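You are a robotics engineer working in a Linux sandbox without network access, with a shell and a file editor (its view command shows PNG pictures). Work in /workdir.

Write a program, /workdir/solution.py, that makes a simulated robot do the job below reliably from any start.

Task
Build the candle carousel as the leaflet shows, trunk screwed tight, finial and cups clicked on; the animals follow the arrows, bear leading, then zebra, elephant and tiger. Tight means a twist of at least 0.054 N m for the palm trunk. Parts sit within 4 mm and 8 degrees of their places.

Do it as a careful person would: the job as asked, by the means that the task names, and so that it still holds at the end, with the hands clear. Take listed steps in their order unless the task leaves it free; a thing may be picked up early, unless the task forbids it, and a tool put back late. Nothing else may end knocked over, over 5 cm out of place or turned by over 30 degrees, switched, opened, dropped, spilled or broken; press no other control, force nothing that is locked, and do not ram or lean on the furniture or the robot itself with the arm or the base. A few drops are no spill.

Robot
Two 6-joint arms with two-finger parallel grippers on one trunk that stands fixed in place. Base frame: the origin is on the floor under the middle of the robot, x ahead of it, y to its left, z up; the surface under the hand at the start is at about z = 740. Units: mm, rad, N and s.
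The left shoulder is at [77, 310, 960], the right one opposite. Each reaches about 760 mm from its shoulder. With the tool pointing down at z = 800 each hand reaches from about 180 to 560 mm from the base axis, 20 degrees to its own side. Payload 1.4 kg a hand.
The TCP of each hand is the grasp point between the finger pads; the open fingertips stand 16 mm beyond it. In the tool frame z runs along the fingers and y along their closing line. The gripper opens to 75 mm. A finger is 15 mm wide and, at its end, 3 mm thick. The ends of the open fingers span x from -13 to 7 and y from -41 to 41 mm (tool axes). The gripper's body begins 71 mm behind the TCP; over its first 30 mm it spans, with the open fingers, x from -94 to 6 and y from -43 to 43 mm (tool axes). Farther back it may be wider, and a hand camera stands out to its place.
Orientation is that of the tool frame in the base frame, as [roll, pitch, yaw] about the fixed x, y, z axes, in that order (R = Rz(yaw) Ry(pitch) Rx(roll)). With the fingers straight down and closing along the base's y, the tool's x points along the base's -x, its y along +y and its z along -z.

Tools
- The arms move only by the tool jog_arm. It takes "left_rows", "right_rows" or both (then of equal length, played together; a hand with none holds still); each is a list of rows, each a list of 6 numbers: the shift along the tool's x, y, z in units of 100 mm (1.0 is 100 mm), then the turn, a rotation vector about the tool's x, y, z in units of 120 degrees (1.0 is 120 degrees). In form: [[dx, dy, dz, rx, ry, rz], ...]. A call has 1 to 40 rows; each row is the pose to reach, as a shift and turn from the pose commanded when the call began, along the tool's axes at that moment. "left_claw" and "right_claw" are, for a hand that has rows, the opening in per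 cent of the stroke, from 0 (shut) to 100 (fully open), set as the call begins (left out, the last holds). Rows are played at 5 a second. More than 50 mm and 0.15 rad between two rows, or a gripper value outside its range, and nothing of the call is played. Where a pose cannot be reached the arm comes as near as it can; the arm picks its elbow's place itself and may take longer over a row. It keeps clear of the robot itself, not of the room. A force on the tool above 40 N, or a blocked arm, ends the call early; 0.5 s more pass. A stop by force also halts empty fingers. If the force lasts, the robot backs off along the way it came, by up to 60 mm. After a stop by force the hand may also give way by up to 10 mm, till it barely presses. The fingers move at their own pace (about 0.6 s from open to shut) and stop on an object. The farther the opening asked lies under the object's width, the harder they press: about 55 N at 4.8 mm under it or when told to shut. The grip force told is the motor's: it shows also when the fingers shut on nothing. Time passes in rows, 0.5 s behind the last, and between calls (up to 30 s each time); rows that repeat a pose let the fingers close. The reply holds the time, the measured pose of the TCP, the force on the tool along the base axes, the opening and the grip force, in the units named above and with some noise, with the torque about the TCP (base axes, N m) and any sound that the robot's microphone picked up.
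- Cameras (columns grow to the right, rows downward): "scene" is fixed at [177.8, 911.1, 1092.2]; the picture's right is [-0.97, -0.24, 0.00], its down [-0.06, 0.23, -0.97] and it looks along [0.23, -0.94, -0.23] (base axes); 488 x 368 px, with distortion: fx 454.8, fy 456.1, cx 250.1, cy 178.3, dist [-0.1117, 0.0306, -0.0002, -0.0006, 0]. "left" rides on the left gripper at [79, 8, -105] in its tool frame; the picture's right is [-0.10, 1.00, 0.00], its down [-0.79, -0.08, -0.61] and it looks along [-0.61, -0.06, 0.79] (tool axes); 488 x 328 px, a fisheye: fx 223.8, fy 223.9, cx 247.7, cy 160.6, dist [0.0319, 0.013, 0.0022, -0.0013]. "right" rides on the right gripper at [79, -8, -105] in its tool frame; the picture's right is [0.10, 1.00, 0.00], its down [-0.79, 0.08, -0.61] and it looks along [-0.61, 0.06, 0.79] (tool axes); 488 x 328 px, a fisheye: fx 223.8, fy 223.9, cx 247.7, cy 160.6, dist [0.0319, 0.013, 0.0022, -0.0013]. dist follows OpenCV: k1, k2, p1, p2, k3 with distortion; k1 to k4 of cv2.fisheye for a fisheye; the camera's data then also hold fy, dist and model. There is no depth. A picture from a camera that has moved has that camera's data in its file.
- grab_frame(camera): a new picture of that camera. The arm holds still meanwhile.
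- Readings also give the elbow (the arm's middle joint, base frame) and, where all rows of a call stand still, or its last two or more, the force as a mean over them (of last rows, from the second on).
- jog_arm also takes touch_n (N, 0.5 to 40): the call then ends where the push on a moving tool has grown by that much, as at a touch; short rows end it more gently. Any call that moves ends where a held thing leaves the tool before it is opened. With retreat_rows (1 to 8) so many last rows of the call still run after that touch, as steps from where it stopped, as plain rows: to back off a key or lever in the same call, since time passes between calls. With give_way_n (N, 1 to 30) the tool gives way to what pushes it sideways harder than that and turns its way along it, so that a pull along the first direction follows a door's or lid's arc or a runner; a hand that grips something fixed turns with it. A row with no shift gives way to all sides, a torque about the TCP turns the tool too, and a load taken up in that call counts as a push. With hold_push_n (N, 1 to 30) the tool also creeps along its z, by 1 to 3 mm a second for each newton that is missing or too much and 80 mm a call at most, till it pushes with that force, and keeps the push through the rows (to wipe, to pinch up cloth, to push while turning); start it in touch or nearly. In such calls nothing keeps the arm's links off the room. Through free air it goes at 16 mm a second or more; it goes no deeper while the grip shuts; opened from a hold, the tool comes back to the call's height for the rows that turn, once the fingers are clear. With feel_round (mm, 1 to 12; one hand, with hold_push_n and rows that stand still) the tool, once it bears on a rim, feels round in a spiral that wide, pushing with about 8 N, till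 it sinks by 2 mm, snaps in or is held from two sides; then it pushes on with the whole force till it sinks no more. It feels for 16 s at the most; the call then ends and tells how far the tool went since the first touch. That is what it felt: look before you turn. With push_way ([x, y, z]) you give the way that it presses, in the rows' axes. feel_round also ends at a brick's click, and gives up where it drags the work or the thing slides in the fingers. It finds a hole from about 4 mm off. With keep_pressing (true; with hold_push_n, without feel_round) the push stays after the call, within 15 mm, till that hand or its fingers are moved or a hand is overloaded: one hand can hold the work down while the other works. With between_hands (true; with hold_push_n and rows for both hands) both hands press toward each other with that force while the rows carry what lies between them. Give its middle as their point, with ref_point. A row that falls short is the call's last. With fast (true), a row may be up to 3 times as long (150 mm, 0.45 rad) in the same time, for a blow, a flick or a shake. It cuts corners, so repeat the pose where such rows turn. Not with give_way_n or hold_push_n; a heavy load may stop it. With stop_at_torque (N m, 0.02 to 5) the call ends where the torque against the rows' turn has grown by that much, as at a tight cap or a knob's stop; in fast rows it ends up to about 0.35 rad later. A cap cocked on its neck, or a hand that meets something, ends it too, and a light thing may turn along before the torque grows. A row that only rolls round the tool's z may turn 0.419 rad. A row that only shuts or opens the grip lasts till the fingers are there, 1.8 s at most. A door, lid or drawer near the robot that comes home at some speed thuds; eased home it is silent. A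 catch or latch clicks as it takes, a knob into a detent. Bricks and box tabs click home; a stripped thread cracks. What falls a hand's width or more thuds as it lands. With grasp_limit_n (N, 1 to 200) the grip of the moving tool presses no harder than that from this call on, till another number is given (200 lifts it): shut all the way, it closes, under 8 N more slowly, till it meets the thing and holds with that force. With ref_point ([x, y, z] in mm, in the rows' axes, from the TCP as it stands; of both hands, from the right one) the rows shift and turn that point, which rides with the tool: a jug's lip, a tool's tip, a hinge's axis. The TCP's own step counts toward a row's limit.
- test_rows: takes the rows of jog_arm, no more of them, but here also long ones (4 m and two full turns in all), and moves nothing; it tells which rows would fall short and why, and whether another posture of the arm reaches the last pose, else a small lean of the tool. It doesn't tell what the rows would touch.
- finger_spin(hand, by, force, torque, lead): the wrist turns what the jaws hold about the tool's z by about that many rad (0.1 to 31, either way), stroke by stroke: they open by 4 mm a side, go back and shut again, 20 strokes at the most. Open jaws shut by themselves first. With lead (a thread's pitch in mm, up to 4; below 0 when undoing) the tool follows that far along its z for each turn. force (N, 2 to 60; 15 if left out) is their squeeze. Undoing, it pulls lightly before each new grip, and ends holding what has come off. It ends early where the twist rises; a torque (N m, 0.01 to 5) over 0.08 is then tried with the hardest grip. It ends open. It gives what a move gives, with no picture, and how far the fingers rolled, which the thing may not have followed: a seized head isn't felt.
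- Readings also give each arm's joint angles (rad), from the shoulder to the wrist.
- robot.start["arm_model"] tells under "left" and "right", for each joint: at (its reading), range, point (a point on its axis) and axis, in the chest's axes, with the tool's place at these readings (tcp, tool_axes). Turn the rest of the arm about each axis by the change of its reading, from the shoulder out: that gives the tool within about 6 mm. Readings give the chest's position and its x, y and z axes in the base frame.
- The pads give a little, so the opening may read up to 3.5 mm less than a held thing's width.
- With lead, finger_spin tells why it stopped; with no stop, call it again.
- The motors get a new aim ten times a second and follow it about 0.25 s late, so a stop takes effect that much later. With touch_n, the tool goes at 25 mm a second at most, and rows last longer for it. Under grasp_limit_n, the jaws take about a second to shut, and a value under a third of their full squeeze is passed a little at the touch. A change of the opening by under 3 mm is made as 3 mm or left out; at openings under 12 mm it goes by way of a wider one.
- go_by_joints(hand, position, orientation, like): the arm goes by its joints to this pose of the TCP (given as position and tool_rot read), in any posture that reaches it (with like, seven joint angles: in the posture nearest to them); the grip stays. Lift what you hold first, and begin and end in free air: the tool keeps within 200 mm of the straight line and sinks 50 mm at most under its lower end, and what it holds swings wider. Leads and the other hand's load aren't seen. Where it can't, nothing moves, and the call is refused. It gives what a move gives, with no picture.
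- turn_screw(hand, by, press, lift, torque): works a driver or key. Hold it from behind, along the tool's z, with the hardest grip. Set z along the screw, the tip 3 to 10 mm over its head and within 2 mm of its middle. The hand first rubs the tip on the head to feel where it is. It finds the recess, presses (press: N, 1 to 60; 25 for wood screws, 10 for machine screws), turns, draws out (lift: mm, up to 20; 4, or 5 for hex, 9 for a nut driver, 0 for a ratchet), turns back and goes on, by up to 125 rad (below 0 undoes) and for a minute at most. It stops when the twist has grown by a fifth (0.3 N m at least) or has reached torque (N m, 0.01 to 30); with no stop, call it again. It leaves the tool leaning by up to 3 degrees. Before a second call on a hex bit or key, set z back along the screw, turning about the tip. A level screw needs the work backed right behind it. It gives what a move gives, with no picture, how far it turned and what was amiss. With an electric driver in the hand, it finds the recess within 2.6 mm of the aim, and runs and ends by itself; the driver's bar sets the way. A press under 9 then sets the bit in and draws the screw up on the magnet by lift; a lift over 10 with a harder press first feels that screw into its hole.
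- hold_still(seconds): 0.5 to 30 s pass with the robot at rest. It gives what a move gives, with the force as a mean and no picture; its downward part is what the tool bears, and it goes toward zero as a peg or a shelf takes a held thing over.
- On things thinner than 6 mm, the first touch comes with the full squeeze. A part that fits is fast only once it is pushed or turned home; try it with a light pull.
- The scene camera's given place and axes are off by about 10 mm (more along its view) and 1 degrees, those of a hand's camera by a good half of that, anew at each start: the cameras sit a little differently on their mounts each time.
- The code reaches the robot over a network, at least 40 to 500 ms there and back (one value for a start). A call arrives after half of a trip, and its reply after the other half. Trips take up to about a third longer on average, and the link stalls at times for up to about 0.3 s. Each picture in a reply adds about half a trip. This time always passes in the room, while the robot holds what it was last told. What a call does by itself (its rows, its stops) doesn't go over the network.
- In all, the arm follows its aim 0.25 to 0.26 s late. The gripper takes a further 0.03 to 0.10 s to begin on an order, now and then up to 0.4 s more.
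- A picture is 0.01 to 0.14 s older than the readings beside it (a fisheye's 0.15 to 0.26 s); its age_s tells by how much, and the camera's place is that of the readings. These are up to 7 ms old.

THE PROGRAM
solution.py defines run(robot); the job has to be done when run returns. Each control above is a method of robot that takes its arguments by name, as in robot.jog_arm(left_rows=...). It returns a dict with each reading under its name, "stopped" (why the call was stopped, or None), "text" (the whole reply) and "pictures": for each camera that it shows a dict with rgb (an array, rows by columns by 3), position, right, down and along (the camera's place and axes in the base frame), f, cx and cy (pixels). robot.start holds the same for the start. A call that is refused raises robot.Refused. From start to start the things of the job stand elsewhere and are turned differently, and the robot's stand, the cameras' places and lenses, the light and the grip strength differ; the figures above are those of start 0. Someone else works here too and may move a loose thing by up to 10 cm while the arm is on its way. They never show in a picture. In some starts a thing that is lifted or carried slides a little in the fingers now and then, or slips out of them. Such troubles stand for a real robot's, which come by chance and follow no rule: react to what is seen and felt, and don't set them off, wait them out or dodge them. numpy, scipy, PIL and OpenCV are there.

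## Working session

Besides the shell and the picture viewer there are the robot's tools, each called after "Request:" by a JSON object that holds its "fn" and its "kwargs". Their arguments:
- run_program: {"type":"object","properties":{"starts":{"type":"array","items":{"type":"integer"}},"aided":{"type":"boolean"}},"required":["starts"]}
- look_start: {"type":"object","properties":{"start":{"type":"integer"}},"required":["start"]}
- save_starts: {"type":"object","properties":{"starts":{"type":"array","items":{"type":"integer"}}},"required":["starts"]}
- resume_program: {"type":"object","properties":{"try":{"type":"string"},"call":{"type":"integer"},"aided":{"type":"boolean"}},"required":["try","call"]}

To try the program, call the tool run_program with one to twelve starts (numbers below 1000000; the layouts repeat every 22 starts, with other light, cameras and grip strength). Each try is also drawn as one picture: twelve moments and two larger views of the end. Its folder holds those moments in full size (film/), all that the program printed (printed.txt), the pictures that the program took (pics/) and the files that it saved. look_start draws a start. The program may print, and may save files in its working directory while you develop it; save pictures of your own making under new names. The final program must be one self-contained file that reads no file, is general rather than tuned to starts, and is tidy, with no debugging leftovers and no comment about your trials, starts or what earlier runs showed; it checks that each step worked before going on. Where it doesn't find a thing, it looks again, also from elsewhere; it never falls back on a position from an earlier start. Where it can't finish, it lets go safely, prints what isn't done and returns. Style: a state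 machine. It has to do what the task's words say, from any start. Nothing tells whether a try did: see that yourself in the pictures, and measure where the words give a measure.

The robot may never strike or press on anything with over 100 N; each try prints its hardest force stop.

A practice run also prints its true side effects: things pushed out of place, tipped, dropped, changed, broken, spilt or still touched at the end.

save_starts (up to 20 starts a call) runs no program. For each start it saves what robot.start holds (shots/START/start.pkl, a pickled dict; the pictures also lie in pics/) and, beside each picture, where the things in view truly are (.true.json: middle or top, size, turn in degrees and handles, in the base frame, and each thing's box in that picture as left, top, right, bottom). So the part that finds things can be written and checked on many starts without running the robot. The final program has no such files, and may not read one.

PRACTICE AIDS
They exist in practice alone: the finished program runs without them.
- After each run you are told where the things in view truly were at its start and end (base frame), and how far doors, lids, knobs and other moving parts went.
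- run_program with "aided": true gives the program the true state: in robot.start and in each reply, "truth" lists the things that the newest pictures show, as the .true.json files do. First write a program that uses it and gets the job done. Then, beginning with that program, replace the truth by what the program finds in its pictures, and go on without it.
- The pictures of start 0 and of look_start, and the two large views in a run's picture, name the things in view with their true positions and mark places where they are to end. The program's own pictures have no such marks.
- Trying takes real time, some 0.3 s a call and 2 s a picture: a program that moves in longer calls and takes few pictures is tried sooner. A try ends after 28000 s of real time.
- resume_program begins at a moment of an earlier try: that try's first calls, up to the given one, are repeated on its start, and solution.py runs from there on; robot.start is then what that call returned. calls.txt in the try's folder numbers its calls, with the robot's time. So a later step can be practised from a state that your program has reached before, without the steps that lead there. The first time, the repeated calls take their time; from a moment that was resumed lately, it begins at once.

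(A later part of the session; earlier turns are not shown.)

```bash
cd /workdir; cat src/f_arm.py; cat lib.py; cat lg.sh; cat pk2.py; cat src/x_debug.py
```

```text
# -------------------------------------------------------------------- arms

STIFFNESS = np.array([82, 100, 60, 9, 9, 6.5])           # of the joints' motors, N m per rad
FRICTION = np.array([5, 9, 12, 13, 7, 6]) * 1e-3         # how far a moving joint usually trails its aim, rad
STEP = np.array([0.8, 0.9, 1.0, 1.2, 1.5, 3.0]) * 1e-3   # smaller joint moves are not worth trying
FIRST_JOINT = np.eye(6)[0]
EASY_REACH = 14.0   # with less reach to spare an arm does not stand still enough for pictures, mm


class Trouble(Exception):
    """A step did not go as it should."""


class OutOfReach(Trouble):
    """A hand has no way to a pose."""


class FellShort(OutOfReach):
    """The robot has ended a move short of its goal, to keep clear of itself."""


class Link:
    """The robot's controls; keeps the arms' readings and counts the clicks that were heard."""

    def __init__(self, robot):
        self.robot, self.clicks = robot, 0
        self.arms = [Arm(self, side) for side in SIDES]
        for arm in self.arms:
            arm.read(robot.start)

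    def call(self, control, **arguments):
        try:
            reply = getattr(self.robot, control)(**arguments)
        except self.robot.Refused as refusal:
            raise Trouble(f"{control} was refused: {refusal}") from refusal
        if "t" in reply:
            self.clicks += "snap" in (reply.get("heard") or "")
            for arm in self.arms:
                arm.read(reply)
        return reply


class Arm:
    """Moves one hand to true poses, making up for its calibration, softness and friction."""

    caution = 0.0  # DBG

    def __init__(self, link, side):
        self.link, self.side, self.calibration = link, side, Calibration(side)
        self.joints, self.goal, self.play, self.camera_ahead = None, None, 0.0, 0.0
        self.lag = np.array([-FRICTION, FRICTION]) / 2
        self.way = np.zeros(6, int)
        self.held = None     # the part in the fingers, placed in the tool's axes
        self.caution = 0.0   # how much farther than usual it keeps from the rest of the robot, mm

    def read(self, reply):
        q, way = reply[self.side + "_joint angles"], 1 if self.side == "right" else -1
        joints = np.array([way * q[0], q[1], q[3] - np.pi / 2, q[4] - np.pi / 2, -way * (q[5] - np.pi / 2), -way * q[6]])
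        if self.joints is None:
            self.joints, self.aim = joints, joints
        self.play = np.clip(self.play - (joints[0] - self.joints[0]), -PLAY, PLAY)
        self.joints, self.width = joints, reply[self.side + "_width"]
        self.force = np.array(reply[self.side + "_contact_force"])  # DBG
        self.locate()

    def locate(self):
        self.true_joints = self.calibration.true_joints(self.joints + FIRST_JOINT * self.play)
        self.tcp, self.tool = self.calibration.forward(self.true_joints)

    def load(self):
        """The held part at its place in the room."""
        return self.held.moved(self.tcp + self.tool @ self.held.position, self.tool @ self.held.axes)

    def solve(self, positions, axes):
        """True joint angles for poses, and whether the arm gets there."""
        joints, reach = self.calibration.inverse(np.asarray(positions, float), axes)
        return joints, (reach > 1.5) & (travel_left(joints - self.calibration.values[:6]) > 0.04)

    def spare_reach(self, positions, axes):
        return self.calibration.inverse(positions, axes)[1]

    def within_reach(self, positions, axes, spare=4.0):
        """Places of the TCP, drawn toward the shoulder as far as they must be to leave some reach to spare."""
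        lack = np.maximum(spare - self.spare_reach(positions, axes), 0)
        return positions + 1.2 * lack[..., None] * unit((SHOULDER[self.side] - positions) * [1, 1, 0])

    def line(self, position, axes, pace):
        """True joint angles along a straight line to a pose, in steps of pace mm."""
        twist = turn_between(self.tool, axes)
        count = int(max(1, np.ceil(norm(position - self.tcp) / pace), np.ceil(norm(twist) / 0.1)))
        shares = np.arange(1, count + 1)[:, None] / count
        path, reached = self.solve(self.tcp + (position - self.tcp) * shares, turn(twist * shares) @ self.tool)
        if not reached[-1]:
            raise OutOfReach(f"the {self.side} hand cannot reach {np.round(position)}")
        return path

    def drive(self, aims, opening=None):
        """Plays motor aims, in rows that the robot takes."""
        claw = {} if opening is None else {self.side + "_claw": float(np.clip(opening / 0.75, 0, 100))}
        aims = in_steps(self.side, np.vstack([self.aim, aims]), 45, 0.14)
        for first in range(0, len(aims), 40):
            origin, axes = forward(self.side, self.aim)
            places, tools = forward(self.side, aims[first:first + 40])
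            rows = np.c_[(places - origin) @ axes / 100, turn_between(np.eye(3), axes.T @ tools) / np.radians(120)]
            reply = self.link.call("jog_arm", **{self.side + "_rows": rows.tolist()}, **claw)
            self.aim = aims[first:first + 40][-1]
            if reply["stopped"] or "out of reach" in reply["text"]:
                self.aim, self.goal = self.joints, (self.tcp, self.tool)
                if reply["stopped"]:
                    raise Trouble(reply["stopped"])
                self.caution = min(self.caution + 6, 18)
                raise FellShort(f"the {self.side} hand fell short")

    def give(self, true_joints, push):
        """How far the motors' aims must lead for the tool to push down with so many newtons."""
        return -push * jacobian(self.side, true_joints)[..., 2, :] / 1000 * (1 / STIFFNESS + SAG)

    def skid(self, position, axes, point):
        """How hard a point of the hand pushes sideways, for each newton downward, where it is held up on a way straight down."""
        shifts = jacobian(self.side, self.solve(position, axes)[0], point)[:3]
        force = np.linalg.solve(shifts * (1 / STIFFNESS + SAG) @ shifts.T, -UP)
        return force * [1, 1, 0] / -force[2]

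    def follow(self, path, push=0.0, learn=True):
        """Goes through true joint angles, each joint led by its friction, and pushing down with so many newtons."""
        self.goal = self.calibration.forward(path[-1])
        at, aim, aims, moved = self.joints + FIRST_JOINT * self.play, self.aim, [], np.zeros(6, bool)
        for wanted in self.calibration.motor_joints(path):
            moving = np.abs(wanted - at) > STEP
            self.way = np.where(moving, wanted > at, self.way)
            lead = self.lag[self.way, range(6)] + FIRST_JOINT * (2 * self.way - 1) * PLAY
            at, aim, moved = np.where(moving, wanted, at), np.where(moving, wanted + lead, aim), moved | moving
            aims.append(aim)
        if push:
            aims = list(np.array(aims) + self.give(path, push)) + aims[-1:]
        self.drive(aims + aims[-1:])
        if learn and not push and self.spare_reach(*self.goal) > 25:
            seen = np.clip(self.aim - self.joints, -3 * FRICTION, 3 * FRICTION)
            self.lag[self.way, range(6)] += 0.4 * moved * (seen - self.lag[self.way, range(6)])

    def glide(self, position, axes=None, pace=15.0, learn=True):
        self.follow(self.line(position, self.goal[1] if axes is None else axes, pace), learn=learn)

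    def settle(self, tolerance, tries=3):
        goal = self.goal
        tolerance *= 1 + 4 * np.exp(-self.spare_reach(*goal) / 4)
        for _ in range(tries):
            if norm((goal[0] - self.tcp) * [1, 1, 0.5]) > tolerance:
                self.glide(*goal)
        return self.tcp - goal[0]

    def relax(self):
        """Takes back whatever the motors lead by beyond their friction."""
        easy = np.clip(self.aim, self.joints - 0.7 * FRICTION, self.joints + 0.7 * FRICTION)
        self.drive(np.linspace(self.aim, easy, 4)[[1, 2, 3, 3]])

    def nudge(self, push):
        """Pushes straight down from where the tool is, and stays where that gets it."""
        lower = self.solve(self.tcp - 3 * UP, self.goal[1])[0]
        aim = self.joints + lower - self.true_joints + self.give(lower, push)
        self.drive(np.linspace(self.aim, aim, 3)[[1, 2, 2, 2, 2]])
        self.relax()
        self.goal = self.tcp, self.goal[1]

    def grip(self, opening):
        self.drive([self.aim], opening)

    def anchor(self):
        """Commands the pose that the hand has, in free air, by the robot's own means, so that the motors' aim is known."""
        aim = self.joints
        position, axes = forward(self.side, aim)
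        self.link.call("go_by_joints", hand=self.side, position=position.tolist(),
                       orientation=Rotation.from_matrix(axes).as_euler("xyz").tolist())
        self.aim, self.goal = aim, (self.tcp, self.tool)

    def swing(self, position, axes):
        """Goes straight by its joints to a pose, high over everything."""
        self.follow(in_steps(self.side, [self.true_joints, self.solve(position, axes)[0]], 44, 0.13), learn=False)

    def measure_mount(self, reply):
        """Notes how far the place that is told for the camera lies ahead of the usual one."""
        picture = reply["pictures"][self.side]
        self.camera_ahead = (tool_of_picture(self.side, picture)[0] - reply[self.side + "_position"]) @ picture["along"]

    def look(self):
        """A picture, taken anew if the arm was not yet at rest; its camera's place is steadier than the readings."""
        for _ in range(4):
            picture = self.link.call("grab_frame", camera=self.side)["pictures"][self.side]
            position, axes = tool_of_picture(self.side, picture)
            position -= self.camera_ahead * np.asarray(picture["along"])
            if norm(position - forward(self.side, self.joints)[0]) < 2.5:
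                break
            trace("moving", position - forward(self.side, self.joints)[0])
            self.link.call("hold_still", seconds=0.5)
        joints = inverse(self.side, position, axes)[0] + FIRST_JOINT * self.play
        return Shot(picture["rgb"], Lens(picture), self.calibration, joints, self.width)


def in_steps(side, corners, shift, swing):
    """Joint angles on the way from the first of some corners through the others, in bounded steps of tool and joints."""
    steps = []
    for start, end in zip(corners, corners[1:]):
        count = int(np.abs(end - start)[:3].max() / swing * 1.3) + 1
        while True:
            between = np.linspace(start, end, count + 1)
            places, tools = forward(side, between)
            excess = max(norm(np.diff(places, axis=0)).max() / shift, norm(turn_between(tools[:-1], tools[1:])).max() / swing)
            if excess <= 1:
                break
            count = int(np.ceil(count * excess))
        steps.append(between[1:])
    return np.vstack(steps)
import pickle,sys,numpy as np,cv2
exec(''.join(open('/workdir/src/'+f).read() for f in sorted(f for f in __import__('os').listdir('/workdir/src') if f.endswith('.py'))))
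RACK_CANDLES = np.array([[x, 25.0, RACK_FLOOR] for x in (-102.5, -52.5, -2.5, 47.5)])
from viz import *
import json,glob
np.set_printoptions(precision=2,suppress=True,linewidth=190)
def load(run):
    d=pickle.load(open(f'/workdir/runs/{run}/shots.pkl','rb')); c=pickle.load(open(f'/workdir/runs/{run}/cal.pkl','rb'))
    cals={}
    for s in SIDES:
        cals[s]=Calibration(s); v=c[s].get('values',np.zeros(15)); cals[s].values[:len(v)]=v
    lens={}
    for s in SIDES:
        j=json.load(open((sorted(glob.glob(f'/workdir/runs/{run}/pics/*_{s}.json'))+[f'/workdir/start0/pics/000_{s}.json'])[0]))
        j['rgb']=d[0]['rgb']; lens[s]=Lens(j)
    o=[]
    for x in d:
        sh=Shot(x['rgb'],lens[x['side']],cals[x['side']],x['joints'],x['width']); sh.slack=x['slack']; sh.locate(); sh.tag=x['tag']; sh.truth=x['truth']; o.append(sh)
    return o,cals

SC=np.r_[[1e3]*6,1,1,1,[1e3]*3,1,1,1,1e3,1e3]
def load_old(run):
    L=pickle.load(open('/workdir/runs/'+run+'/log.pkl','rb')); cal={s:Calibration(s) for s in SIDES}; shots=[]; play={s:0 for s in SIDES}; lastq={}
    for r in L:
        if 'cmd' in r:
            s=r['cmd'][0]; q0=(1 if s=='right' else -1)*r[s+'_joint angles'][0]; w=r[s+'_width']
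            play[s]=np.clip(play[s]-(q0-lastq.get(s,q0)),-PLAY,PLAY); lastq[s]=q0
        elif r['tag'] in('cal','claw'):
            s=list(r['pictures'])[0]; p=r['pictures'][s]; q=joints_of_picture(s,p); q[0]+=play[s]
            shots.append(Shot(p['rgb'],Lens(p),cal[s],q,w)); shots[-1].truth=r.get('truth'); shots[-1].tag=r['tag']
    return shots,cal

def overlay(s,things,half=None,px=380,others=(),dots=True):
    t=things[0]; half=half or norm(np.ptp(t.shape.box,axis=0))*0.55; p=t.middle(); sc=px/2/half
    d=unit(p-s.place); ex=unit(np.cross(d,UP)); ey=np.cross(ex,d)
    im=plane_view(s.rgb,s.pixels,p,ex,ey,(-half,half),(-half,half),sc,0)
    for t in things if dots else []:
        P,_,_=visible_edges(s,t,[o for o in list(things)+list(others) if o is not t]); v=P-s.place; Q=s.place+v*(norm(p-s.place)/(v@d))[:,None]-p
        for u,w in zip((Q@ex+half)*sc,(half-Q@ey)*sc): cv2.circle(im,(int(u*8),int(w*8)),6,(255,255,0),-1,cv2.LINE_AA,3)
    return im
def truth_things(T):
    o=[]
    for t in T:
        n=t['name'].split()[-1]; R=rot_z(np.radians(t['yaw'])); th=Thing(n,[0,0,0],R)
        c=th.shape.box.mean(0)
        if n in('bear','zebra','elephant','tiger'): x=th.shape.solids[1].outline[:,0]; c[0]=(x.min()+x.max())/2
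        th.position=np.array(t['centre'])-R@c
        if not t['tilt']: th.position[2]=t['foot_top_z'][0]
        th.tilt=t['tilt']; o.append(th)
    C=sorted([t for t in o if t.name=='candle'],key=lambda t:t.position[0])
    if len(C)==4 and all(abs(t.position[2]-748)<1 for t in C):
        R=rot_z(bearing(C[3].position-C[0].position)); r=Thing('rack',np.mean([t.position for t in C],0)-R@RACK_CANDLES.mean(0),R); r.tilt=0; o.append(r)
    return o
def all_truth(S):
    T={}
    for s in S:
        for t in s.truth or []: T[(t['name'],tuple(t['centre']))]=t
    return list(T.values())
def best_shots(S,t,n=6):
    p=t.middle(); o=[s for s in S if in_view(s,p[None])[0]]; o.sort(key=lambda s:norm(s.place-p)); return o[:n]
def load_cal(run,upto=None):
    import os
    f=f'/workdir/runs/{run}/d{upto}.pkl'; S,c=load(run); n=upto or sum(s.tag=='cal' for s in S)
    if os.path.exists(f):
        v,sl=pickle.load(open(f,'rb'))
        for s in SIDES: c[s].values=v[s]; v[s][6:9]=v[s][6:9]@MOUNT[s][1]
        for s,x in zip(S,sl): s.slack=x
    else:
        for s in S: s.slack=np.zeros(6); s.locate()
        calibrate(S[:n],[c['right'],c['left']]); pickle.dump(({s:c[s].values for s in SIDES},[s.slack for s in S]),open(f,'wb'))
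    for s in S: s.locate(); s.covered=hand_mask(s,s,3)
    return S,c
RUNS=[f'040_start{n}' for n in range(44,55)]+[f'041_start{n}' for n in range(55,66)]
def mosaic(S,z=750.,step=1.):
    xs=np.arange(900,120,-step); ys=np.arange(620,-620,-step); P=np.stack(np.broadcast_arrays(xs[:,None],ys[None],z),-1)
    best=np.zeros(P.shape[:2]); im=np.zeros(P.shape,np.uint8)
    for s in S:
        v=s.place-P; q=unit(v)[...,2]**4/norm(v)*in_view(s,P); m=q>best; best[m]=q[m]; im[m]=sample(s.rgb,s.pixels(P))[m]
    im=np.ascontiguousarray(im[...,::-1])
    for x in range(200,900,100): im[int((900-x)/step),::6]=(255,255,0); cv2.putText(im,str(x),(2,int((900-x)/step)),0,.4,(0,255,255))
    for y in range(-600,601,100): im[::6,int((620-y)/step)]=(255,255,0); cv2.putText(im,str(y),(int((620-y)/step),im.shape[0]-4),0,.4,(0,255,255))
    return im
def load_all(k):
    S,c=load_cal(RUNS[k])
    for side in SIDES: c[side].table_hue=table_hue([s for s in S if s.side==side])
    return S,c
PAL=np.array([[0,0,0],[110,110,110],[255,255,255],[255,120,60],[160,220,240],[0,220,255],[30,60,130],[0,128,255],[0,0,255],[0,200,0]],np.uint8)
def load_found(k):
    S,c=load_all(k); K,V=pickle.load(open(f'/workdir/runs/{RUNS[k]}/found.pkl','rb'))
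    for s,v in zip(SIDES,V): c[s].values=v; v[6:9]=v[6:9]@MOUNT[s][1]
    for s in S: s.locate()
    o=[]
    for d in K: t=Thing(d['name'],d['position']); vars(t).update(d); o.append(t)
    return S,c,o

class Rec:
    """the shots of a harness run, by call number"""
    def __init__(s,run):
        s.dir=glob.glob(f'/workdir/runs/*{run}')[-1] if not run.startswith('0') else f'/workdir/runs/{run}'
        s.dir=sorted(glob.glob(f'/workdir/runs/*_start{run}'))[-1] if run.isdigit() else s.dir
        s.d,c=pickle.load(open(s.dir+'/shots2.pkl','rb')); s.cal={}; s.lens={}
        for side in SIDES:
            s.cal[side]=Calibration(side); vars(s.cal[side]).update(c[side])
            if os.path.basename(s.dir)<'049': s.cal[side].values[6:9]=s.cal[side].values[6:9]@MOUNT[side][1]
            j=json.load(open((sorted(glob.glob(f'{s.dir}/pics/*_{side}.json')))[0])); j['rgb']=np.zeros((328,488,3)); s.lens[side]=Lens(j)
        s.by={x['call']:x for x in s.d}
    def shot(s,call):
        x=s.by[call]; sh=Shot(np.load(f'{s.dir}/s{call:03d}.npy'),s.lens[x['side']],s.cal[x['side']],x['joints'],x['width']); sh.call=call; sh.truth=x['truth']; sh.tag=x['tag']
        sh.things=[Thing(*t) for t in x['things']]; sh.held=None
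        if x['held']: sh.held=Thing(x['held']['name'],x['held']['position'],x['held']['axes'])
        return sh
    def before(s,call,n): return [s.shot(c) for c in sorted(c for c in s.by if c<=call)[-n:]]
    def room(s,call):
        k=max(int(os.path.basename(f)[1:-4]) for f in glob.glob(s.dir+'/m*.pkl') if int(os.path.basename(f)[1:-4])<=call)
        class L: pass
        arms=[Arm(L,side) for side in SIDES]; room=Room(arms); restore(room,pickle.load(open(f'{s.dir}/m{k}.pkl','rb'))); return room
def label(im,t):
    im=np.ascontiguousarray(im); cv2.putText(im,str(t),(4,14),0,.5,(0,0,0),3); cv2.putText(im,str(t),(4,14),0,.5,(255,255,255),1); return im
#!/bin/bash
# lg.sh run from to
grep -v "sight \(rack\)\|aligned\|watched" runs/$1/log.txt | awk -v a=$2 -v b=$3 '{n=($1=="!!")?$2:$1} n+0>=a && n+0<=b' | cut -c1-${4:-190}
import sys,glob,re,collections
C=collections.defaultdict(collections.Counter)
for f in sorted(glob.glob('runs/%s_*/log.txt'%sys.argv[1])):
    for l in open(f):
        w=l.split()
        if len(w)>3 and w[1] in('peck','press'): C[w[2]][w[-1]]+=1
for k,v in C.items(): print(k,dict(v))


# ---- debugging harness
import pickle,time,os,json,traceback,sys
np.set_printoptions(precision=1,suppress=True,linewidth=220)
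class X: calls=0; truth={}; all=None; log=None; shots=[]; B=None; t=0; state=''
def trace(*w):
    if w[0] in('peck','gripped','lowered to') and X.all:
        a=X.B.hand.arm; nm=X.B.part.name; T=[t for t in X.all if t['name'].split()[-1]==nm]
        if T: t=min(T,key=lambda t:norm(np.array(t['centre'])-a.tcp)); w=(*w[:-1],'|T',t['centre'],t['tilt'],(a.load() if a.held else X.B.part).middle(),w[-1])
    if X.log: print('  %d'%X.calls,*[('%.2f'%x if isinstance(x,float) else x) for x in w],file=X.log,flush=True)
_print=print
def print(*w,**k):
    _print(*w,**k)
    if not k and X.log: _print('!! %d'%X.calls,*w,file=X.log,flush=True)
def yp(R): return '%d/%d'%(np.degrees(bearing(np.cross(R[:,1],UP))),np.degrees(np.arctan2(-R[2,0],-R[2,2])))
class Spy:
    def __init__(s,robot): s.r=robot; s.start=robot.start; s.Refused=robot.Refused
    def __getattr__(s,name):
        def f(**kw):
            r=getattr(s.r,name)(**kw); X.calls+=1; X.t=r.get('t',X.t)
            if r.get('truth'): X.all=r['truth']
            if r.get('stopped') or r.get('heard') or 'out of reach' in r.get('text',''): trace('CALL',name,r.get('stopped'),r.get('heard'),[l for l in r['text'].split('\n') if 'reach' in l])
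            return r
        return f
_look=Arm.look
def look(a):
    sh=_look(a); sh.call=X.calls; sh.truth=X.all; sh.state=X.state; sh.held=next((b.load() for b in X.B.room.arms if b.held),None); w=[(b.tcp,b.tool,b.width) for b in X.B.room.arms if b.held]; sh.pic=len(X.shots)
    X.shots.append(dict(side=sh.side,joints=sh.joints,width=sh.width,tag=X.state,call=X.calls,truth=X.all,slack=sh.slack,worker=w,held=flat(sh.held) if sh.held else None,things=[(t.name,t.position,t.axes) for t in X.B.room.things])); np.save('s%03d.npy'%X.calls,sh.rgb); return sh
Arm.look=look
def flat(t,things=()):
    d={k:v for k,v in vars(t).items() if k not in('shape','seat','gripped')}
    if t.seat: d['seat']={**vars(t.seat),'host':things.index(t.seat.host)}
    return d
def unflat(ds):
    T=[Thing(d['name'],d['position']) for d in ds]
    for t,d in zip(T,ds):
        vars(t).update(d)
        if d.get('seat'):
            t.seat=Seat.__new__(Seat); vars(t.seat).update(d['seat']); t.seat.host=T[d['seat']['host']]
            t.shape=SEATED_SHAPES.get(t.name,t.shape)
    return T
def dump(B):
    room=B.room
    pickle.dump(dict(calls=X.calls,things=[flat(t,room.things) for t in room.things],clutter=(room.clutter.heights,room.clutter.front),side=B.hand.arm.side,last_seen=B.last_seen,
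        arms=[{k:(vars(v) if k=='calibration' else v) for k,v in vars(a).items() if k not in('link','held')} for a in room.arms]),open('m%d.pkl'%X.calls,'wb'))
def restore(room,d):
    room.things=unflat(d['things']); C=room.clutter=Clutter.__new__(Clutter); C.heights,C.front=d['clutter']
    zs=np.arange(C.CORNER[2],C.END[2],C.CELL); C.field=np.float32(ndimage.distance_transform_edt(zs-TABLE>C.heights[...,None])-0.5)*C.CELL
    for a,v in zip(room.arms,d['arms']): v=dict(v); vars(a.calibration).update(v.pop('calibration')); vars(a).update(v)
def run(robot):
    X.log=open('log.txt','w'); B=X.B=Builder(Spy(robot)); opt=json.load(open('/workdir/opt.json')); t0=time.process_time()
    def spy(name):
        f=getattr(B,name)
        def g():
            X.state=name
            if name=='choose':
                dump(B)
                if opt.get('until') and sum(bool(p.seat) and (p.fast or p.name not in PROUD) for p in B.room.things)>=opt['until']: return None
            else: _print('%d t%.0f cpu%.0f'%(X.calls,X.t,time.process_time()-t0),name.upper(),B.part.name if B.part else '',file=X.log,flush=True)
            return f()
        g.__name__=name; setattr(B,name,g)
    for n in 'survey choose plan pick set_down insert verify look_again click screw tow search find_carousel recover inspect finish'.split(): spy(n)
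    if robot.start['t']>5:
        d=pickle.load(open('/workdir/runs/%s.pkl'%opt['resume'],'rb')); restore(B.room,d); X.calls=d['calls']; B.hand=B.hands[d['side']]; B.last_seen=d['last_seen']; B.survey=B.choose
    try: B.run()
    except Exception: _print(traceback.format_exc(),file=X.log); raise
    finally:
        pickle.dump((X.shots,{a.side:vars(a.calibration) for a in B.room.arms}),open('shots2.pkl','wb')); trace('END t%.0f cpu%.0f'%(X.t,time.process_time()-t0))
```

```bash
cd /workdir; for r in runs/055_*; do echo == $r; grep -h "peck candle\|press candle\|candle does not" $r/log.txt | cut -c1-200; done
```

```text
== runs/055_start100
  862 peck candle -41/54 [ 0.8 -0.8 -0. ] [ 0.  -0.3  3.4] to [-0.7 -0.4 -9.5] [ 0.5 -0.4  1.5] |T [418.0, -90.0, 810.0] 0 [415.6 -89.8 809.5] IN
  902 peck candle 38/55 [ 0.8  0.5 -0. ] [-0.4 -0.1  2.4] to [ 0.3 -0.2 -8.2] [0.5 0.9 0. ] |T [415.0, -201.0, 811.0] 1 [ 413.6 -200.7  810.9] IN
  944 peck candle -91/-23 [ 0.3  0.4 -0. ] [ 1.5 -1.7  4.9] to [-0.1  0.7 -9.7] [-0.7 -0.6  0.2] |T [525.0, -202.0, 810.0] 1 [ 523.5 -202.9  809.7] IN
  984 peck candle -91/64 [ 0.6 -0.9 -0. ] [ 0.3 -0.5  5. ] to [-1.  -0.5 -9.8] [ 0.2 -0.2  0. ] |T [528.0, -93.0, 810.0] 0 [527.2 -95.  808.8] IN
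== runs/055_start101
  965 peck candle -49/55 [ 0.7 -0.9 -0. ] [0.8 0.3 2.6] to [ 0.7 -1.3 -2.8] [-0.6  0.8  2.4] |T [427.0, -160.0, 817.0] 0 [ 424.1 -159.6  815.7] MISS
  967 press candle to [-0.6 -0.4 -7.7] [ 0.2 -0.9  0.5] IN2
  1009 peck candle 30/59 [ 0.9  0.4 -0. ] [1.7 0.4 3.8] to [ 0.6 -0.6 -9.3] [ 0.1 -0.5  0.1] |T [427.0, -270.0, 810.0] 0 [ 423.5 -270.7  809.7] IN
  1047 peck candle -89/-28 [ 0.2  0.4 -0. ] [0.7 0.  2.7] to [ 1.3  0.2 -1.4] [ 0.4 -1.2  2. ] |T [538.0, -269.0, 818.0] 3 [ 536.  -270.9  817.4] MISS
  1049 press candle to [  0.3  -1.9 -16.1] [-1.2  1.1  0.4] IN2
  1082 peck candle 120/-44 [ 0.6 -0.2 -0. ] [ 0.2 -0.   2. ] to [ 0.3 -0.3 -0.9] [1.2 0.9 2.7] |T [538.0, -162.0, 819.0] 0 [ 533.8 -161.   817.9] MISS
  1084 press candle to [ 0.6 -0.9  0.1] [1.4 0.5 1.4] MISS2
  1101 peck candle 120/-44 [ 0.6 -0.2 -0. ] [-0.3  0.5  3.1] to [ 0.7 -0.7 -0.6] [-2.8 -1.1  3.1] |T [541.0, -163.0, 819.0] 1 [ 536.2 -161.6  818.3] MISS
  1103 press candle to [ 1.1 -0.7  0.3] [0.8 0.2 2.1] MISS2
  1120 peck candle 120/-44 [ 0.6 -0.2 -0. ] [ 0.  -0.1  2.6] to [ 0.6  0.4 -0.4] [-0.2  0.3  3.2] |T [542.0, -162.0, 819.0] 0 [ 537.2 -161.   818.4] MISS
  1122 press candle to [-0.1 -0.  -0.4] [-2.1 -1.6 -0.1] MISS2
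  1139 peck candle 120/-44 [ 0.6 -0.2 -0. ] [0.6 1.  3.8] to [ 0.7  0.7 -0.3] [-1.5  0.6  3. ] |T [540.0, -161.0, 819.0] 0 [ 534.8 -160.5  818.6] MISS
  1141 press candle to [0.7 0.7 0.7] [-1.3 -1.2  0.7] MISS2
  1158 peck candle 120/-44 [ 0.6 -0.2 -0. ] [ 0.6 -0.3  3.2] to [ 1.2  0.3 -0.1] [-1.  -0.6  2.4] |T [541.0, -164.0, 819.0] 1 [ 535.6 -163.4  818.8] MISS
  1160 press candle to [ 1.2 -0.1 -0.4] [-0.6 -0.9  1.5] MISS2
  1177 peck candle 120/-43 [ 0.6 -0.2 -0. ] [0.8 0.5 6.3] to [ 0.7 -0.2  0. ] [-1.5 -0.5  2.2] |T [541.0, -161.0, 819.0] 0 [ 535.7 -161.3  819. ] MISS
  1179 press candle to [ 0.3 -0.7  0.1] [0.1 0.1 1.6] MISS2
  1194 peck candle 120/-44 [ 0.6 -0.2 -0. ] [-0.6 -0.   2.9] to [ 1.7 -1.3 -0.3] [-1.6 -0.8  4. ] |T [538.0, -165.0, 819.0] 1 [ 532.7 -164.6  818.7] MISS
  1196 press candle to [ 2.2 -1.4  0.6] [2.7 3.4 2.1] MISS2
  1210 peck candle 120/-44 [ 0.6 -0.2 -0. ] [0.2 0.1 2.5] to [ 0.7 -0.3  0.3] [-1.  -0.3  3. ] |T [542.0, -164.0, 819.0] 0 [ 536.5 -163.4  819.2] MISS
  1212 press candle to [ 1.1 -0.8  0.8] [0.  0.7 1.9] MISS2
!! 1213 insert: the candle does not go in
  1252 peck candle 120/-38 [ 0.6 -0.2 -0. ] [0.  0.1 3.1] to [ 0.9 -0.2 -1. ] [-2.9 -1.   4.3] |T [540.0, -162.0, 819.0] 1 [ 536.1 -162.   817.8] MISS
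  1254 press candle to [ 0.1 -0.7 -0.1] [-2.9 -1.7  1.8] MISS2
  1271 peck candle 120/-38 [ 0.6 -0.2 -0. ] [-0.6 -0.7  3.7] to [ 0.7 -0.7  1.4] [-2.  -2.1  3.1] |T [540.0, -164.0, 819.0] 1 [ 536.1 -163.2  820.2] MISS
  1273 press candle to [ 1.3 -1.4  2.1] [0.2 1.4 2.3] MISS2
  1287 peck candle 120/-38 [ 0.6 -0.2 -0. ] [ 0.  -0.2  2.6] to [ 0.4 -0.9  1. ] [-1.8 -0.9  1.5] |T [543.0, -161.0, 819.0] 0 [ 538.  -161.7  819.8] MISS
  1289 press candle to [ 0.2 -0.5  0.9] [ 0.  -0.2  2.6] MISS2
  1304 peck candle 120/-38 [ 0.6 -0.2 -0. ] [-0.1 -0.2  2.2] to [0.3 0.  1.4] [-0.5  0.7  3.2] |T [540.0, -160.0, 819.0] 0 [ 535.9 -160.3  820.3] MISS
  1306 press candle to [ 0.1 -0.4  2.1] [ 0.2 -0.3  2.6] MISS2
  1320 peck candle 120/-38 [ 0.6 -0.2 -0. ] [-0.5 -0.1  3.2] to [ 0.4 -0.6  1.2] [-0.1  0.5  3.5] |T [542.0, -165.0, 819.0] 1 [ 537.1 -164.3  819.8] MISS
  1322 press candle to [ 0.5 -2.   1.2] [-4.  -2.   3.2] MISS2
  1337 peck candle 120/-38 [ 0.6 -0.2 -0. ] [ 0.  -0.2  3.8] to [0.8 0.2 1.3] [-1.1 -1.2  3.4] |T [543.0, -162.0, 819.0] 0 [ 538.7 -162.5  820.3] MISS
  1339 press candle to [ 0.2 -0.1  2. ] [0.1 0.  1.4] MISS2
  1354 peck candle 120/-38 [ 0.6 -0.2 -0. ] [-0.3 -0.4  3.2] to [0.9 0.1 2.2] [-1.7  0.5  3.5] |T [541.0, -165.0, 819.0] 1 [ 536.2 -164.7  820.8] MISS
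  1356 press candle to [ 1.  -0.2  1.7] [0.6 1.2 2.1] MISS2
  1370 peck candle 120/-38 [ 0.6 -0.2 -0. ] [ 0.1 -0.1  3.2] to [ 0.8 -0.7  2.4] [-3.9 -1.9  4. ] |T [545.0, -168.0, 819.0] 0 [ 540.6 -168.6  821.1] MISS
  1372 press candle to [ 0.6 -1.   3.3] [0.9 0.2 1. ] MISS2
!! 1373 insert: the candle does not go in
  1413 peck candle 120/-39 [ 0.6 -0.2 -0. ] [ 0.2 -0.3  2.7] to [ 0.2 -1.  -0. ] [-1.5  0.1  3.3] |T [542.0, -170.0, 819.0] 0 [ 537.6 -169.7  818.8] MISS
  1415 press candle to [ 0.  -0.7  0.6] [1.6 0.1 1.4] MISS2
  1432 peck candle 120/-39 [ 0.6 -0.2 -0. ] [ 0.2 -0.3  2.1] to [ 0.1 -0.6 -7.3] [ 0.1 -0.7  0.1] |T [537.0, -159.0, 811.0] 0 [ 532.1 -158.3  811.8] IN
== runs/055_start102
  898 peck candle 30/60 [ 0.9  0.4 -0. ] [0.3 0.2 2.5] to [ 1.5 -0.1 -2.8] [-4.6 -1.7  6.1] |T [428.0, -269.0, 817.0] 0 [ 424.9 -269.3  816. ] MISS
  900 press candle to [ 0.9 -1.9 -9.4] [ 1.1 -0.2 -0.5] IN2
  944 peck candle -49/54 [ 0.7 -0.9 -0. ] [0.1 1.6 3.2] to [-0.7 -0.2 -8.8] [ 0.2 -0.3 -0.2] |T [427.0, -160.0, 811.0] 1 [ 423.3 -158.5  809.8] IN
  984 peck candle -99/-30 [ 0.3  0.4 -0. ] [-0.   0.   2.3] to [ 0.2  0.3 -8.3] [ 0.1 -0.4  0.3] |T [538.0, -270.0, 812.0] 1 [ 535.  -271.6  810.7] IN
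  1025 peck candle -89/64 [ 0.6 -1.  -0. ] [-2.3 -0.4  2.5] to [ 0.6 -0.6 -5.1] [-1.7  0.3 -0.3] |T [538.0, -160.0, 814.0] 0 [ 536.  -159.9  813. ] IN
== runs/055_start103
  1252 peck candle -49/54 [ 0.7 -0.8 -0. ] [ 0.  -0.6  3.5] to [ 0.3 -0.3 -4.1] [-2.   3.   5.5] |T [377.0, -60.0, 816.0] 0 [374.8 -59.6 814.9] MISS
  1254 press candle to [-0.4  0.5 -9.1] [0.5 0.2 0.7] IN2
  1298 peck candle 40/54 [ 0.7  0.5 -0. ] [-0.8  0.1  1.9] to [ 1.   0.1 -9. ] [0.5 0.7 0.8] |T [378.0, -169.0, 810.0] 0 [ 374.1 -169.6  810.1] IN
  1342 peck candle -99/65 [ 0.3 -0.8 -0. ] [-0.9  0.5  1.6] to [ 1.4 -0.3 -3.8] [-0.7  0.8  0.9] |T [489.0, -59.0, 817.0] 1 [486.8 -58.3 815.7] MISS
  1344 press candle to [  1.5   1.1 -16.9] [-0.6  0.1  0.4] IN2
  1387 peck candle -79/-22 [ 0.1  0.4 -0. ] [-0.5  0.2  2.5] to [ 0.3  0.6 -7.3] [-1.7 -0.4 -0.1] |T [488.0, -171.0, 809.0] 3 [ 485.4 -169.5  811.7] IN
== runs/055_start104
  1137 peck candle -48/59 [ 0.8 -0.9 -0. ] [-0.3  0.2  2.2] to [ 0.8 -0.5 -7. ] [ 0.3 -0.6  0.2] |T [441.0, -84.0, 812.0] 0 [440.2 -84.1 812.5] IN
  1180 peck candle 31/58 [ 0.9  0.5 -0. ] [ 0.6 -1.1  3.2] to [ 1.1  0.3 -2.7] [-4.3 -1.3  4.8] |T [442.0, -195.0, 816.0] 0 [ 440.5 -193.3  816.7] MISS
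  1182 press candle to [-0.1 -2.  -6.3] [1.2 0.6 0.6] IN2
  1227 peck candle -88/66 [ 0.5 -0.8 -0. ] [-2.   0.8  0.5] to [ 0.1 -0.  -6.6] [0.4 0.7 0.1] |T [550.0, -83.0, 814.0] 1 [549.6 -81.3 812.7] IN
  1267 peck candle 80/64 [ 0.4  0.5 -0. ] [0.5 0.1 3.7] to [ 0.  -0.5 -9. ] [ 0.6 -0.1  0.6] |T [551.0, -194.0, 810.0] 1 [ 549.4 -193.9  809.9] IN
== runs/055_start105
  1045 peck candle -44/56 [ 0.8 -0.9 -0. ] [-1.   0.6  1.5] to [ 1.1  1.  -8.8] [-0.4 -0.5  0.4] |T [444.0, -119.0, 811.0] 1 [ 441.5 -119.   810.3] IN
  1089 peck candle 35/59 [ 0.9  0.5 -0. ] [-0.6 -0.6  2.3] to [-0.4  0.1 -9.4] [-0.1 -0.6  0.5] |T [454.0, -228.0, 810.0] 1 [ 449.  -229.7  809.4] IN
  1130 peck candle -84/63 [ 0.5 -0.9 -0. ] [0.4 0.2 3.5] to [  0.9   0.  -10.2] [-2.   1.7  1. ] |T [554.0, -109.0, 810.0] 2 [ 551.7 -108.7  808.6] IN
  1175 peck candle 84/68 [ 0.4  0.4 -0. ] [-0.4 -0.3  1.9] to [ 0.5  1.9 -8.8] [-3.2  0.5  0.2] |T [564.0, -220.0, 810.0] 3 [ 559.6 -217.6  808.7] IN
== runs/055_start106
  917 peck candle -48/55 [ 0.7 -0.8 -0. ] [-2.   1.6  0.3] to [-0.3 -0.6 -8. ] [ 0.3 -1.3  0.3] |T [370.0, -85.0, 812.0] 1 [367.3 -85.4 810.9] IN
  956 peck candle 41/58 [ 0.8  0.6 -0. ] [0.2 0.5 2.8] to [-0.2  0.  -3.1] [-9.8 -6.7 13.3] |T [353.0, -196.0, 816.0] 5 [ 351.  -194.7  815.5] MISS
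  958 press candle to [ 0.7 -2.6 -8.2] [1.2 0.  0.1] IN2
  1002 peck candle -98/66 [ 0.3 -0.8 -0. ] [0.3 0.1 2.8] to [ 2.4 -2.  -1.6] [-2.   0.9  1.7] |T [481.0, -106.0, 819.0] 2 [ 479.8 -102.9  817.5] MISS
  1004 press candle to [ 2.3 -1.9 -1.1] [-0.7  0.7 -0.8] MISS2
  1023 peck candle -98/66 [ 0.3 -0.8 -0. ] [-0.  -0.5  4.6] to [ 0.8  0.1 -8.6] [-0.6  0.1  1.1] |T [480.0, -100.0, 812.0] 1 [ 478.2 -100.1  810.4] IN
  1065 peck candle 91/63 [ 0.2  0.5 -0. ] [ 0.6 -0.1  3.6] to [ 0.5  0.  -7.8] [-0.4 -0.4  0.1] |T [463.0, -212.0, 810.0] 3 [ 459.5 -211.5  810.1] IN
== runs/055_start107
  1029 peck candle -41/60 [ 0.9 -0.8 -0. ] [0.5 0.5 2.7] to [-0.1 -0.5 -8.5] [ 1.3 -0.2  0.2] |T [452.0, -80.0, 810.0] 0 [447.6 -79.6 810.4] IN
  1074 peck candle 28/55 [ 0.8  0.4 -0. ] [-1.5 -0.9  0.6] to [-0.4  0.  -9.6] [-0.4 -0.1 -0.3] |T [429.0, -188.0, 810.0] 1 [ 425.7 -188.3  809.4] IN
  1116 peck candle -91/-21 [ 0.3  0.3 -0. ] [ 0.1 -2.5  4.9] to [-0.2  0.1 -8.6] [-0.6  0.1  0. ] |T [537.0, -211.0, 810.0] 2 [ 534.1 -212.7  810.4] IN
  1161 peck candle -91/67 [ 0.5 -0.8 -0. ] [-0.3 -0.8  4. ] to [ 0.9 -0.8 -2.1] [ 0.  -0.9  2.6] |T [560.0, -106.0, 819.0] 4 [ 556.6 -102.5  816.9] MISS
  1163 press candle to [ 0.2 -0.6 -1.8] [ 0.3 -0.7  0.1] MISS2
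  1182 peck candle -91/66 [ 0.5 -0.8 -0. ] [0.8 0.7 4.5] to [ 1.2  0.5 -2. ] [-1.2  1.9  2.2] |T [561.0, -104.0, 818.0] 2 [ 558.5 -100.3  816.6] MISS
  1184 press candle to [  0.4   2.9 -16.5] [-0.1 -0.3  0.3] IN2
== runs/055_start108
  1300 peck candle -46/54 [ 0.8 -0.8 -0. ] [-0.2 -0.4  2.4] to [ 0.1 -2.9 -0.9] [-2.3  2.6  5.2] |T [460.0, -91.0, 818.0] 0 [457.8 -89.9 818.4] MISS
  1302 press candle to [-0.8 -0.3 -5.7] [ 0.3 -0.3 -1.1] IN2
  1344 peck candle 23/60 [ 0.9  0.4 -0. ] [0.1 0.1 3.1] to [ -0.   -0.4 -10.4] [0.5 0.7 0.3] |T [446.0, -198.0, 809.0] 1 [ 443.9 -197.4  808.7] IN
  1389 peck candle -86/67 [ 0.6 -0.9 -0. ] [-1.5 -0.4  0.7] to [ 1.1 -2.1 -1.5] [-1.7  1.   1.6] |T [570.0, -107.0, 819.0] 2 [ 567.8 -101.1  817.9] MISS
  1391 press candle to [ 1.  -1.2 -0.9] [-0.8  0.  -0.3] MISS2
  1410 peck candle -86/67 [ 0.6 -0.9 -0. ] [-0.8 -0.1  0.4] to [ 0.8 -1.4 -1.7] [-0.6  0.6  2.2] |T [570.0, -107.0, 819.0] 3 [ 567.8 -100.7  817.4] MISS
  1412 press candle to [-0.1 -1.1 -1. ] [1.2 0.2 1.8] MISS2
  1431 peck candle -86/68 [ 0.6 -0.9 -0. ] [-0.1 -0.2  3. ] to [ 3.8  0.6 -2.2] [-4.8  2.3  1.1] |T [573.0, -107.0, 819.0] 4 [572.  -98.8 816.6] MISS
  1433 press candle to [ 3.8  0.1 -2. ] [-1.2  0.6  0.4] MISS2
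  1452 peck candle -86/67 [ 0.6 -0.9 -0. ] [ 0.6 -0.4  3.7] to [ 2.  -1.2 -1. ] [-2.   1.   2.3] |T [569.0, -105.0, 819.0] 3 [ 567.9 -100.1  817.9] MISS
  1454 press candle to [ 1.9 -0.7 -0.1] [ 0.7 -0.8  1.1] MISS2
  1475 peck candle -86/67 [ 0.6 -0.9 -0. ] [ 0.8 -0.5  5.5] to [ 0.9 -1.2 -1.3] [ 0.4 -0.2  2. ] |T [570.0, -107.0, 819.0] 3 [ 567.8 -102.3  817.7] MISS
  1477 press candle to [ 1.6 -0.5 -0.9] [0.5 1.1 2.2] MISS2
  1495 peck candle -86/67 [ 0.6 -0.9 -0. ] [0.3 0.3 2.5] to [ 1.4 -1.3 -2.1] [1.  0.5 1.4] |T [571.0, -109.0, 819.0] 2 [ 569.5 -100.2  816.8] MISS
  1497 press candle to [ 2.5 -0.9 -2.1] [-1.5  0.4  1.7] MISS2
  1518 peck candle -86/68 [ 0.6 -0.9 -0. ] [0.9 0.3 3.9] to [ 2.1 -0.9 -0.5] [ 1.8 -0.6  2.1] |T [568.0, -106.0, 819.0] 4 [ 566.8 -100.5  818.3] MISS
  1520 press candle to [ 2.8 -1.1  0.5] [-2.1  1.5  0.2] MISS2
  1541 peck candle -86/68 [ 0.6 -0.9 -0. ] [ 2.4 -0.7  6.8] to [ 0.5 -1.3 -2.2] [-1.9  1.5  0.8] |T [572.0, -107.0, 819.0] 3 [ 569.8 -101.5  816.9] MISS
  1543 press candle to [ 1.3 -0.8 -2.2] [-3.7  1.7  1.4] MISS2
!! 1544 insert: the candle does not go in
  1587 peck candle 83/61 [ 0.3  0.4 -0. ] [0.5 0.1 5.9] to [ 0.3 -0.2 -9.6] [-0.2  0.3  0.8] |T [556.0, -213.0, 809.0] 2 [ 553.8 -212.5  808.8] IN
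  1628 peck candle -86/61 [ 0.6 -0.8 -0. ] [-0.9  0.2  3.1] to [-0.1 -1.7 -1.6] [ 0.7 -0.2  1.5] |T [569.0, -100.0, 819.0] 4 [ 567.5 -101.6  817.1] MISS
  1630 press candle to [-0.2 -1.9 -0.8] [-0.9  0.9  0.6] MISS2
  1651 peck candle -86/66 [ 0.6 -0.9 -0. ] [ 1.8 -0.2  7.3] to [ 1.4 -2.4 -1.3] [0.1 0.4 1.3] |T [571.0, -106.0, 819.0] 2 [ 569.  -102.7  817.9] MISS
  1653 press candle to [ 1.6 -1.5 -0.5] [ 0.6 -0.8  1.8] MISS2
  1672 peck candle -86/65 [ 0.6 -0.8 -0. ] [0.  0.7 2.1] to [ 0.  -0.8 -5.1] [-0.7 -0.1  1.9] |T [571.0, -103.0, 817.0] 0 [ 568.4 -100.1  814. ] IN
== runs/055_start109
== runs/055_start110
  1038 peck candle -40/54 [ 0.8 -0.7 -0. ] [0.8 0.3 3. ] to [-0. -1. -7.] [0.4 0.1 0.5] |T [430.0, -76.0, 812.0] 1 [425.6 -75.1 812.2] IN
  1081 peck candle 29/60 [ 1.   0.5 -0. ] [-2.   1.6  1.4] to [ 0.8 -0.2 -8.6] [-0.9  0.6  1.2] |T [429.0, -187.0, 811.0] 0 [ 424.2 -186.3  809.9] IN
== runs/055_start111
  1055 peck candle -40/58 [ 0.8 -0.8 -0. ] [-0.4 -0.3  2.7] to [ 0.6  0.4 -9.7] [-0.4  0.9 -0.4] |T [441.0, -85.0, 810.0] 2 [438.4 -84.  809.4] IN
  1098 peck candle 29/60 [ 0.9  0.5 -0. ] [-0.1  0.4  2.6] to [ 0.5 -0.1 -8.8] [ 0.3 -0.3  0.8] |T [440.0, -195.0, 811.0] 2 [ 438.1 -195.   809.9] IN
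  1141 peck candle -90/64 [ 0.4 -0.7 -0. ] [-1.4  0.4 -0.3] to [ 1.2 -1.4 -1.5] [-0.3  0.8  2.2] |T [552.0, -87.0, 819.0] 0 [551.3 -87.3 817.6] MISS
  1143 press candle to [  1.    0.5 -17.1] [ 0.  -0.3  0.8] IN2
  1185 peck candle 79/65 [ 0.4  0.5 -0. ] [ 0.6 -0.6  4.8] to [ 0.7 -1.5 -6.4] [-0.4  0.3  0.8] |T [551.0, -196.0, 813.0] 0 [ 549.1 -196.8  811.9] IN
```

```bash
cd /workdir; grep -v "sight rack" runs/055_start101/log.txt | awk '{n=($1=="!!")?$2:$1} n+0>=1052 && n+0<=1140' | cut -c1-220; echo; grep -v "sight rack" runs/055_start101/log.txt | awk '{n=($1=="!!")?$2:$1} n+0>=1395 && n+0<=1440' | cut -c1-220
```

```text
  1055 sight cup [ 534.9 -271.2  758. ] moved [ 0.  -0.3  0. ] [ 0. -0.  0.] 0.65 97.49
  1055 on seat candle [-0.9 -0.1 -0.2] [-0.2  0.5 -0. ] 0.80 evidence 38.37
1055 t1537 cpu115 PLAN candle
  1055 plan candle [311.2  -5.6 748. ] 3.51 start 1.52 right 0/-45 [-30.4   0.   33.4] -> [ 534.1 -160.9  772. ]
1055 t1537 cpu116 PICK candle
  1063 sight candle [308.8  -6.5 747.9] moved [-2.5 -0.9 -0. ] [0. 0. 0.] 0.88 31.62
  1067 gripped candle [-0.4  0.1  0.3] 11.60 [0.9 0.6 0.3] |T [314.0, -6.0, 779.0] 1 [308.8  -6.5 778.9] 130/-45
  1069 in hand 11.60 [-0.5 -0.1 -0.5] [ 0.5 -0.1  0.5] 0.88 views 0 total [-0.5 -0.1 -0.5] -0.14
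1069 t1563 cpu117 INSERT candle
  1079 watched from 345.94 [-0.5 -0.2 -0.9] elev 13.89
  1079 watched from 346.82 [-0.6  0.3 -0.7] elev 2.42
  1079 sight cup [ 534.  -160.8  757.8] moved [-0.1  0.  -0.2] [-0.  0. -0.] 0.69 130.67
  1079 aligned left [1.  0.9 2.1] 0.71 38.09
  1079 aligned left [-2.  -1.   0.8] 0.71 55.01
  1079 in hand 11.30 [ 1.7  0.7 -0.4] [-0.2  1.2 -0.2] 0.78 views 2 total [ 1.2  0.7 -0.9] 1.03
  1082 peck candle 120/-44 [ 0.6 -0.2 -0. ] [ 0.2 -0.   2. ] to [ 0.3 -0.3 -0.9] [1.2 0.9 2.7] |T [538.0, -162.0, 819.0] 0 [ 533.8 -161.   817.9] MISS
  1084 press candle to [ 0.6 -0.9  0.1] [1.4 0.5 1.4] MISS2
  1095 watched from 345.17 [-0.5 -0.1 -0.8] elev 14.21
  1095 watched from 346.64 [-0.7  0.3 -0.7] elev 2.61
  1095 sight cup [ 535.8 -161.1  757.8] moved [ 1.8 -0.2 -0.2] [-0.  0. -0.] 0.71 128.51
  1095 aligned left [0.  0.1 0.3] 0.73 37.35
  1095 aligned left [-0.7 -0.8  1.1] 0.75 55.72
  1095 in hand 11.30 [-0.2  0.8 -0.5] [-0.7 -0.3 -0.6] 0.80 views 2 total [ 1.1  1.4 -1.4] 0.72
  1101 peck candle 120/-44 [ 0.6 -0.2 -0. ] [-0.3  0.5  3.1] to [ 0.7 -0.7 -0.6] [-2.8 -1.1  3.1] |T [541.0, -163.0, 819.0] 1 [ 536.2 -161.6  818.3] MISS
  1103 press candle to [ 1.1 -0.7  0.3] [0.8 0.2 2.1] MISS2
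  1114 watched from 347.84 [-0.5 -0.2 -0.8] elev 14.01
  1114 watched from 347.35 [-0.7  0.3 -0.7] elev 2.50
  1114 sight cup [ 536.1 -161.5  757.8] moved [ 0.3 -0.4 -0.2] [-0.  0. -0.] 0.66 128.93
  1114 aligned left [0.  0.5 0.7] 0.72 40.48
  1114 aligned left [-1.  -1.   0.7] 0.72 55.75
  1114 in hand 11.30 [ 0.1 -0.5 -0.2] [0.4 0.1 0.4] 0.78 views 2 total [ 1.1  1.  -1.5] 0.81
  1120 peck candle 120/-44 [ 0.6 -0.2 -0. ] [ 0.  -0.1  2.6] to [ 0.6  0.4 -0.4] [-0.2  0.3  3.2] |T [542.0, -162.0, 819.0] 0 [ 537.2 -161.   818.4] MISS
  1122 press candle to [-0.1 -0.  -0.4] [-2.1 -1.6 -0.1] MISS2
  1133 watched from 345.53 [-0.5 -0.2 -0.8] elev 14.13
  1133 watched from 346.91 [-0.7  0.3 -0.7] elev 2.42
  1133 sight cup [ 535.5 -162.3  757.8] moved [-0.7 -0.8 -0.1] [-0.  0. -0.] 0.69 133.95
  1133 aligned left [-0.8  0.1  0.5] 0.74 36.29
  1133 aligned left [-0.7 -1.7  1.3] 0.73 56.07
  1133 in hand 11.30 [0.  0.3 0.1] [-0.   0.  -0.1] 0.81 views 2 total [ 1.2  1.3 -1.4] 0.83
  1139 peck candle 120/-44 [ 0.6 -0.2 -0. ] [0.6 1.  3.8] to [ 0.7  0.7 -0.3] [-1.5  0.6  3. ] |T [540.0, -161.0, 819.0] 0 [ 534.8 -160.5  818.6] MISS

  1397 gripped candle [-0.6 -0.5 -0. ] 11.60 [0.4 0.4 0.2] |T [319.0, -150.0, 771.0] 1 [ 315.6 -149.4  771. ] 99/-39
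  1399 in hand 11.60 [0.5 0.5 0.5] [ 0.   1.2 -0.1] 0.88 views 0 total [0.5 0.5 0.5] 1.17
1399 t2074 cpu141 INSERT candle
  1409 watched from 349.53 [-0.7  0.1 -0.7] elev 4.68
  1409 watched from 347.66 [-0.5  0.5 -0.7] elev 16.04
  1409 sight cup [ 537.8 -168.8  757.8] moved [-0.3 -1.9 -0.2] [0. 0. 0.] 0.51 146.83
  1409 aligned left [-3.  -0.7  1.5] 0.73 52.48
  1409 aligned left [-4.  -7.4  2.6] 0.74 48.38
  1409 in hand 11.30 [ 0.4  0.  -1.9] [ 0.2 -0.3  0.1] 0.79 views 2 total [ 0.9  0.6 -1.5] 0.82
  1413 peck candle 120/-39 [ 0.6 -0.2 -0. ] [ 0.2 -0.3  2.7] to [ 0.2 -1.  -0. ] [-1.5  0.1  3.3] |T [542.0, -170.0, 819.0] 0 [ 537.6 -169.7  818.8] MISS
  1415 press candle to [ 0.  -0.7  0.6] [1.6 0.1 1.4] MISS2
  1426 watched from 349.97 [-0.5 -0.1 -0.9] elev 23.14
  1426 watched from 349.77 [-0.5  0.5 -0.7] elev 16.24
  1426 sight cup [ 537.6 -172.   757.9] moved [-0.2 -3.2 -0.1] [ 0.  0. -0.] 0.41 105.54
  1426 sight base [ 477.6 -213.9  740.2] moved [-5.5 10.4  0.2] [0.  0.  0.1] 0.64 366.77
  1426 sight cup [ 532.4 -157.9  758. ] moved [0.1 0.5 0.1] [-0. -0. -0.] 0.79 116.72
  1426 aligned left [-1.1 -0.4  0.1] 0.89 18.31
  1426 aligned left [-1.1  1.5 -0. ] 0.77 54.85
  1426 in hand 11.30 [-0.   0.2  0.8] [-0.   0.  -0.1] 0.89 views 2 total [ 0.8  0.8 -0.7] 0.85
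  1432 peck candle 120/-39 [ 0.6 -0.2 -0. ] [ 0.2 -0.3  2.1] to [ 0.1 -0.6 -7.3] [ 0.1 -0.7  0.1] |T [537.0, -159.0, 811.0] 0 [ 532.1 -158.3  811.8] IN
  1433 lowered to 1.55 |T [537.0, -159.0, 804.0] 1 [ 532.9 -157.6  804.6] [ 2.   2.2 -0.6]
1435 t2129 cpu144 VERIFY candle
  1439 sight cup [ 532.1 -157.9  758. ] moved [-0.3 -0.   0. ] [-0. -0. -0.] 0.86 56.83
  1439 on seat candle [-0.3  0.  -0. ] [0.2 0.1 0. ] 0.94 evidence 33.98
1439 t2132 cpu144 INSPECT 
```

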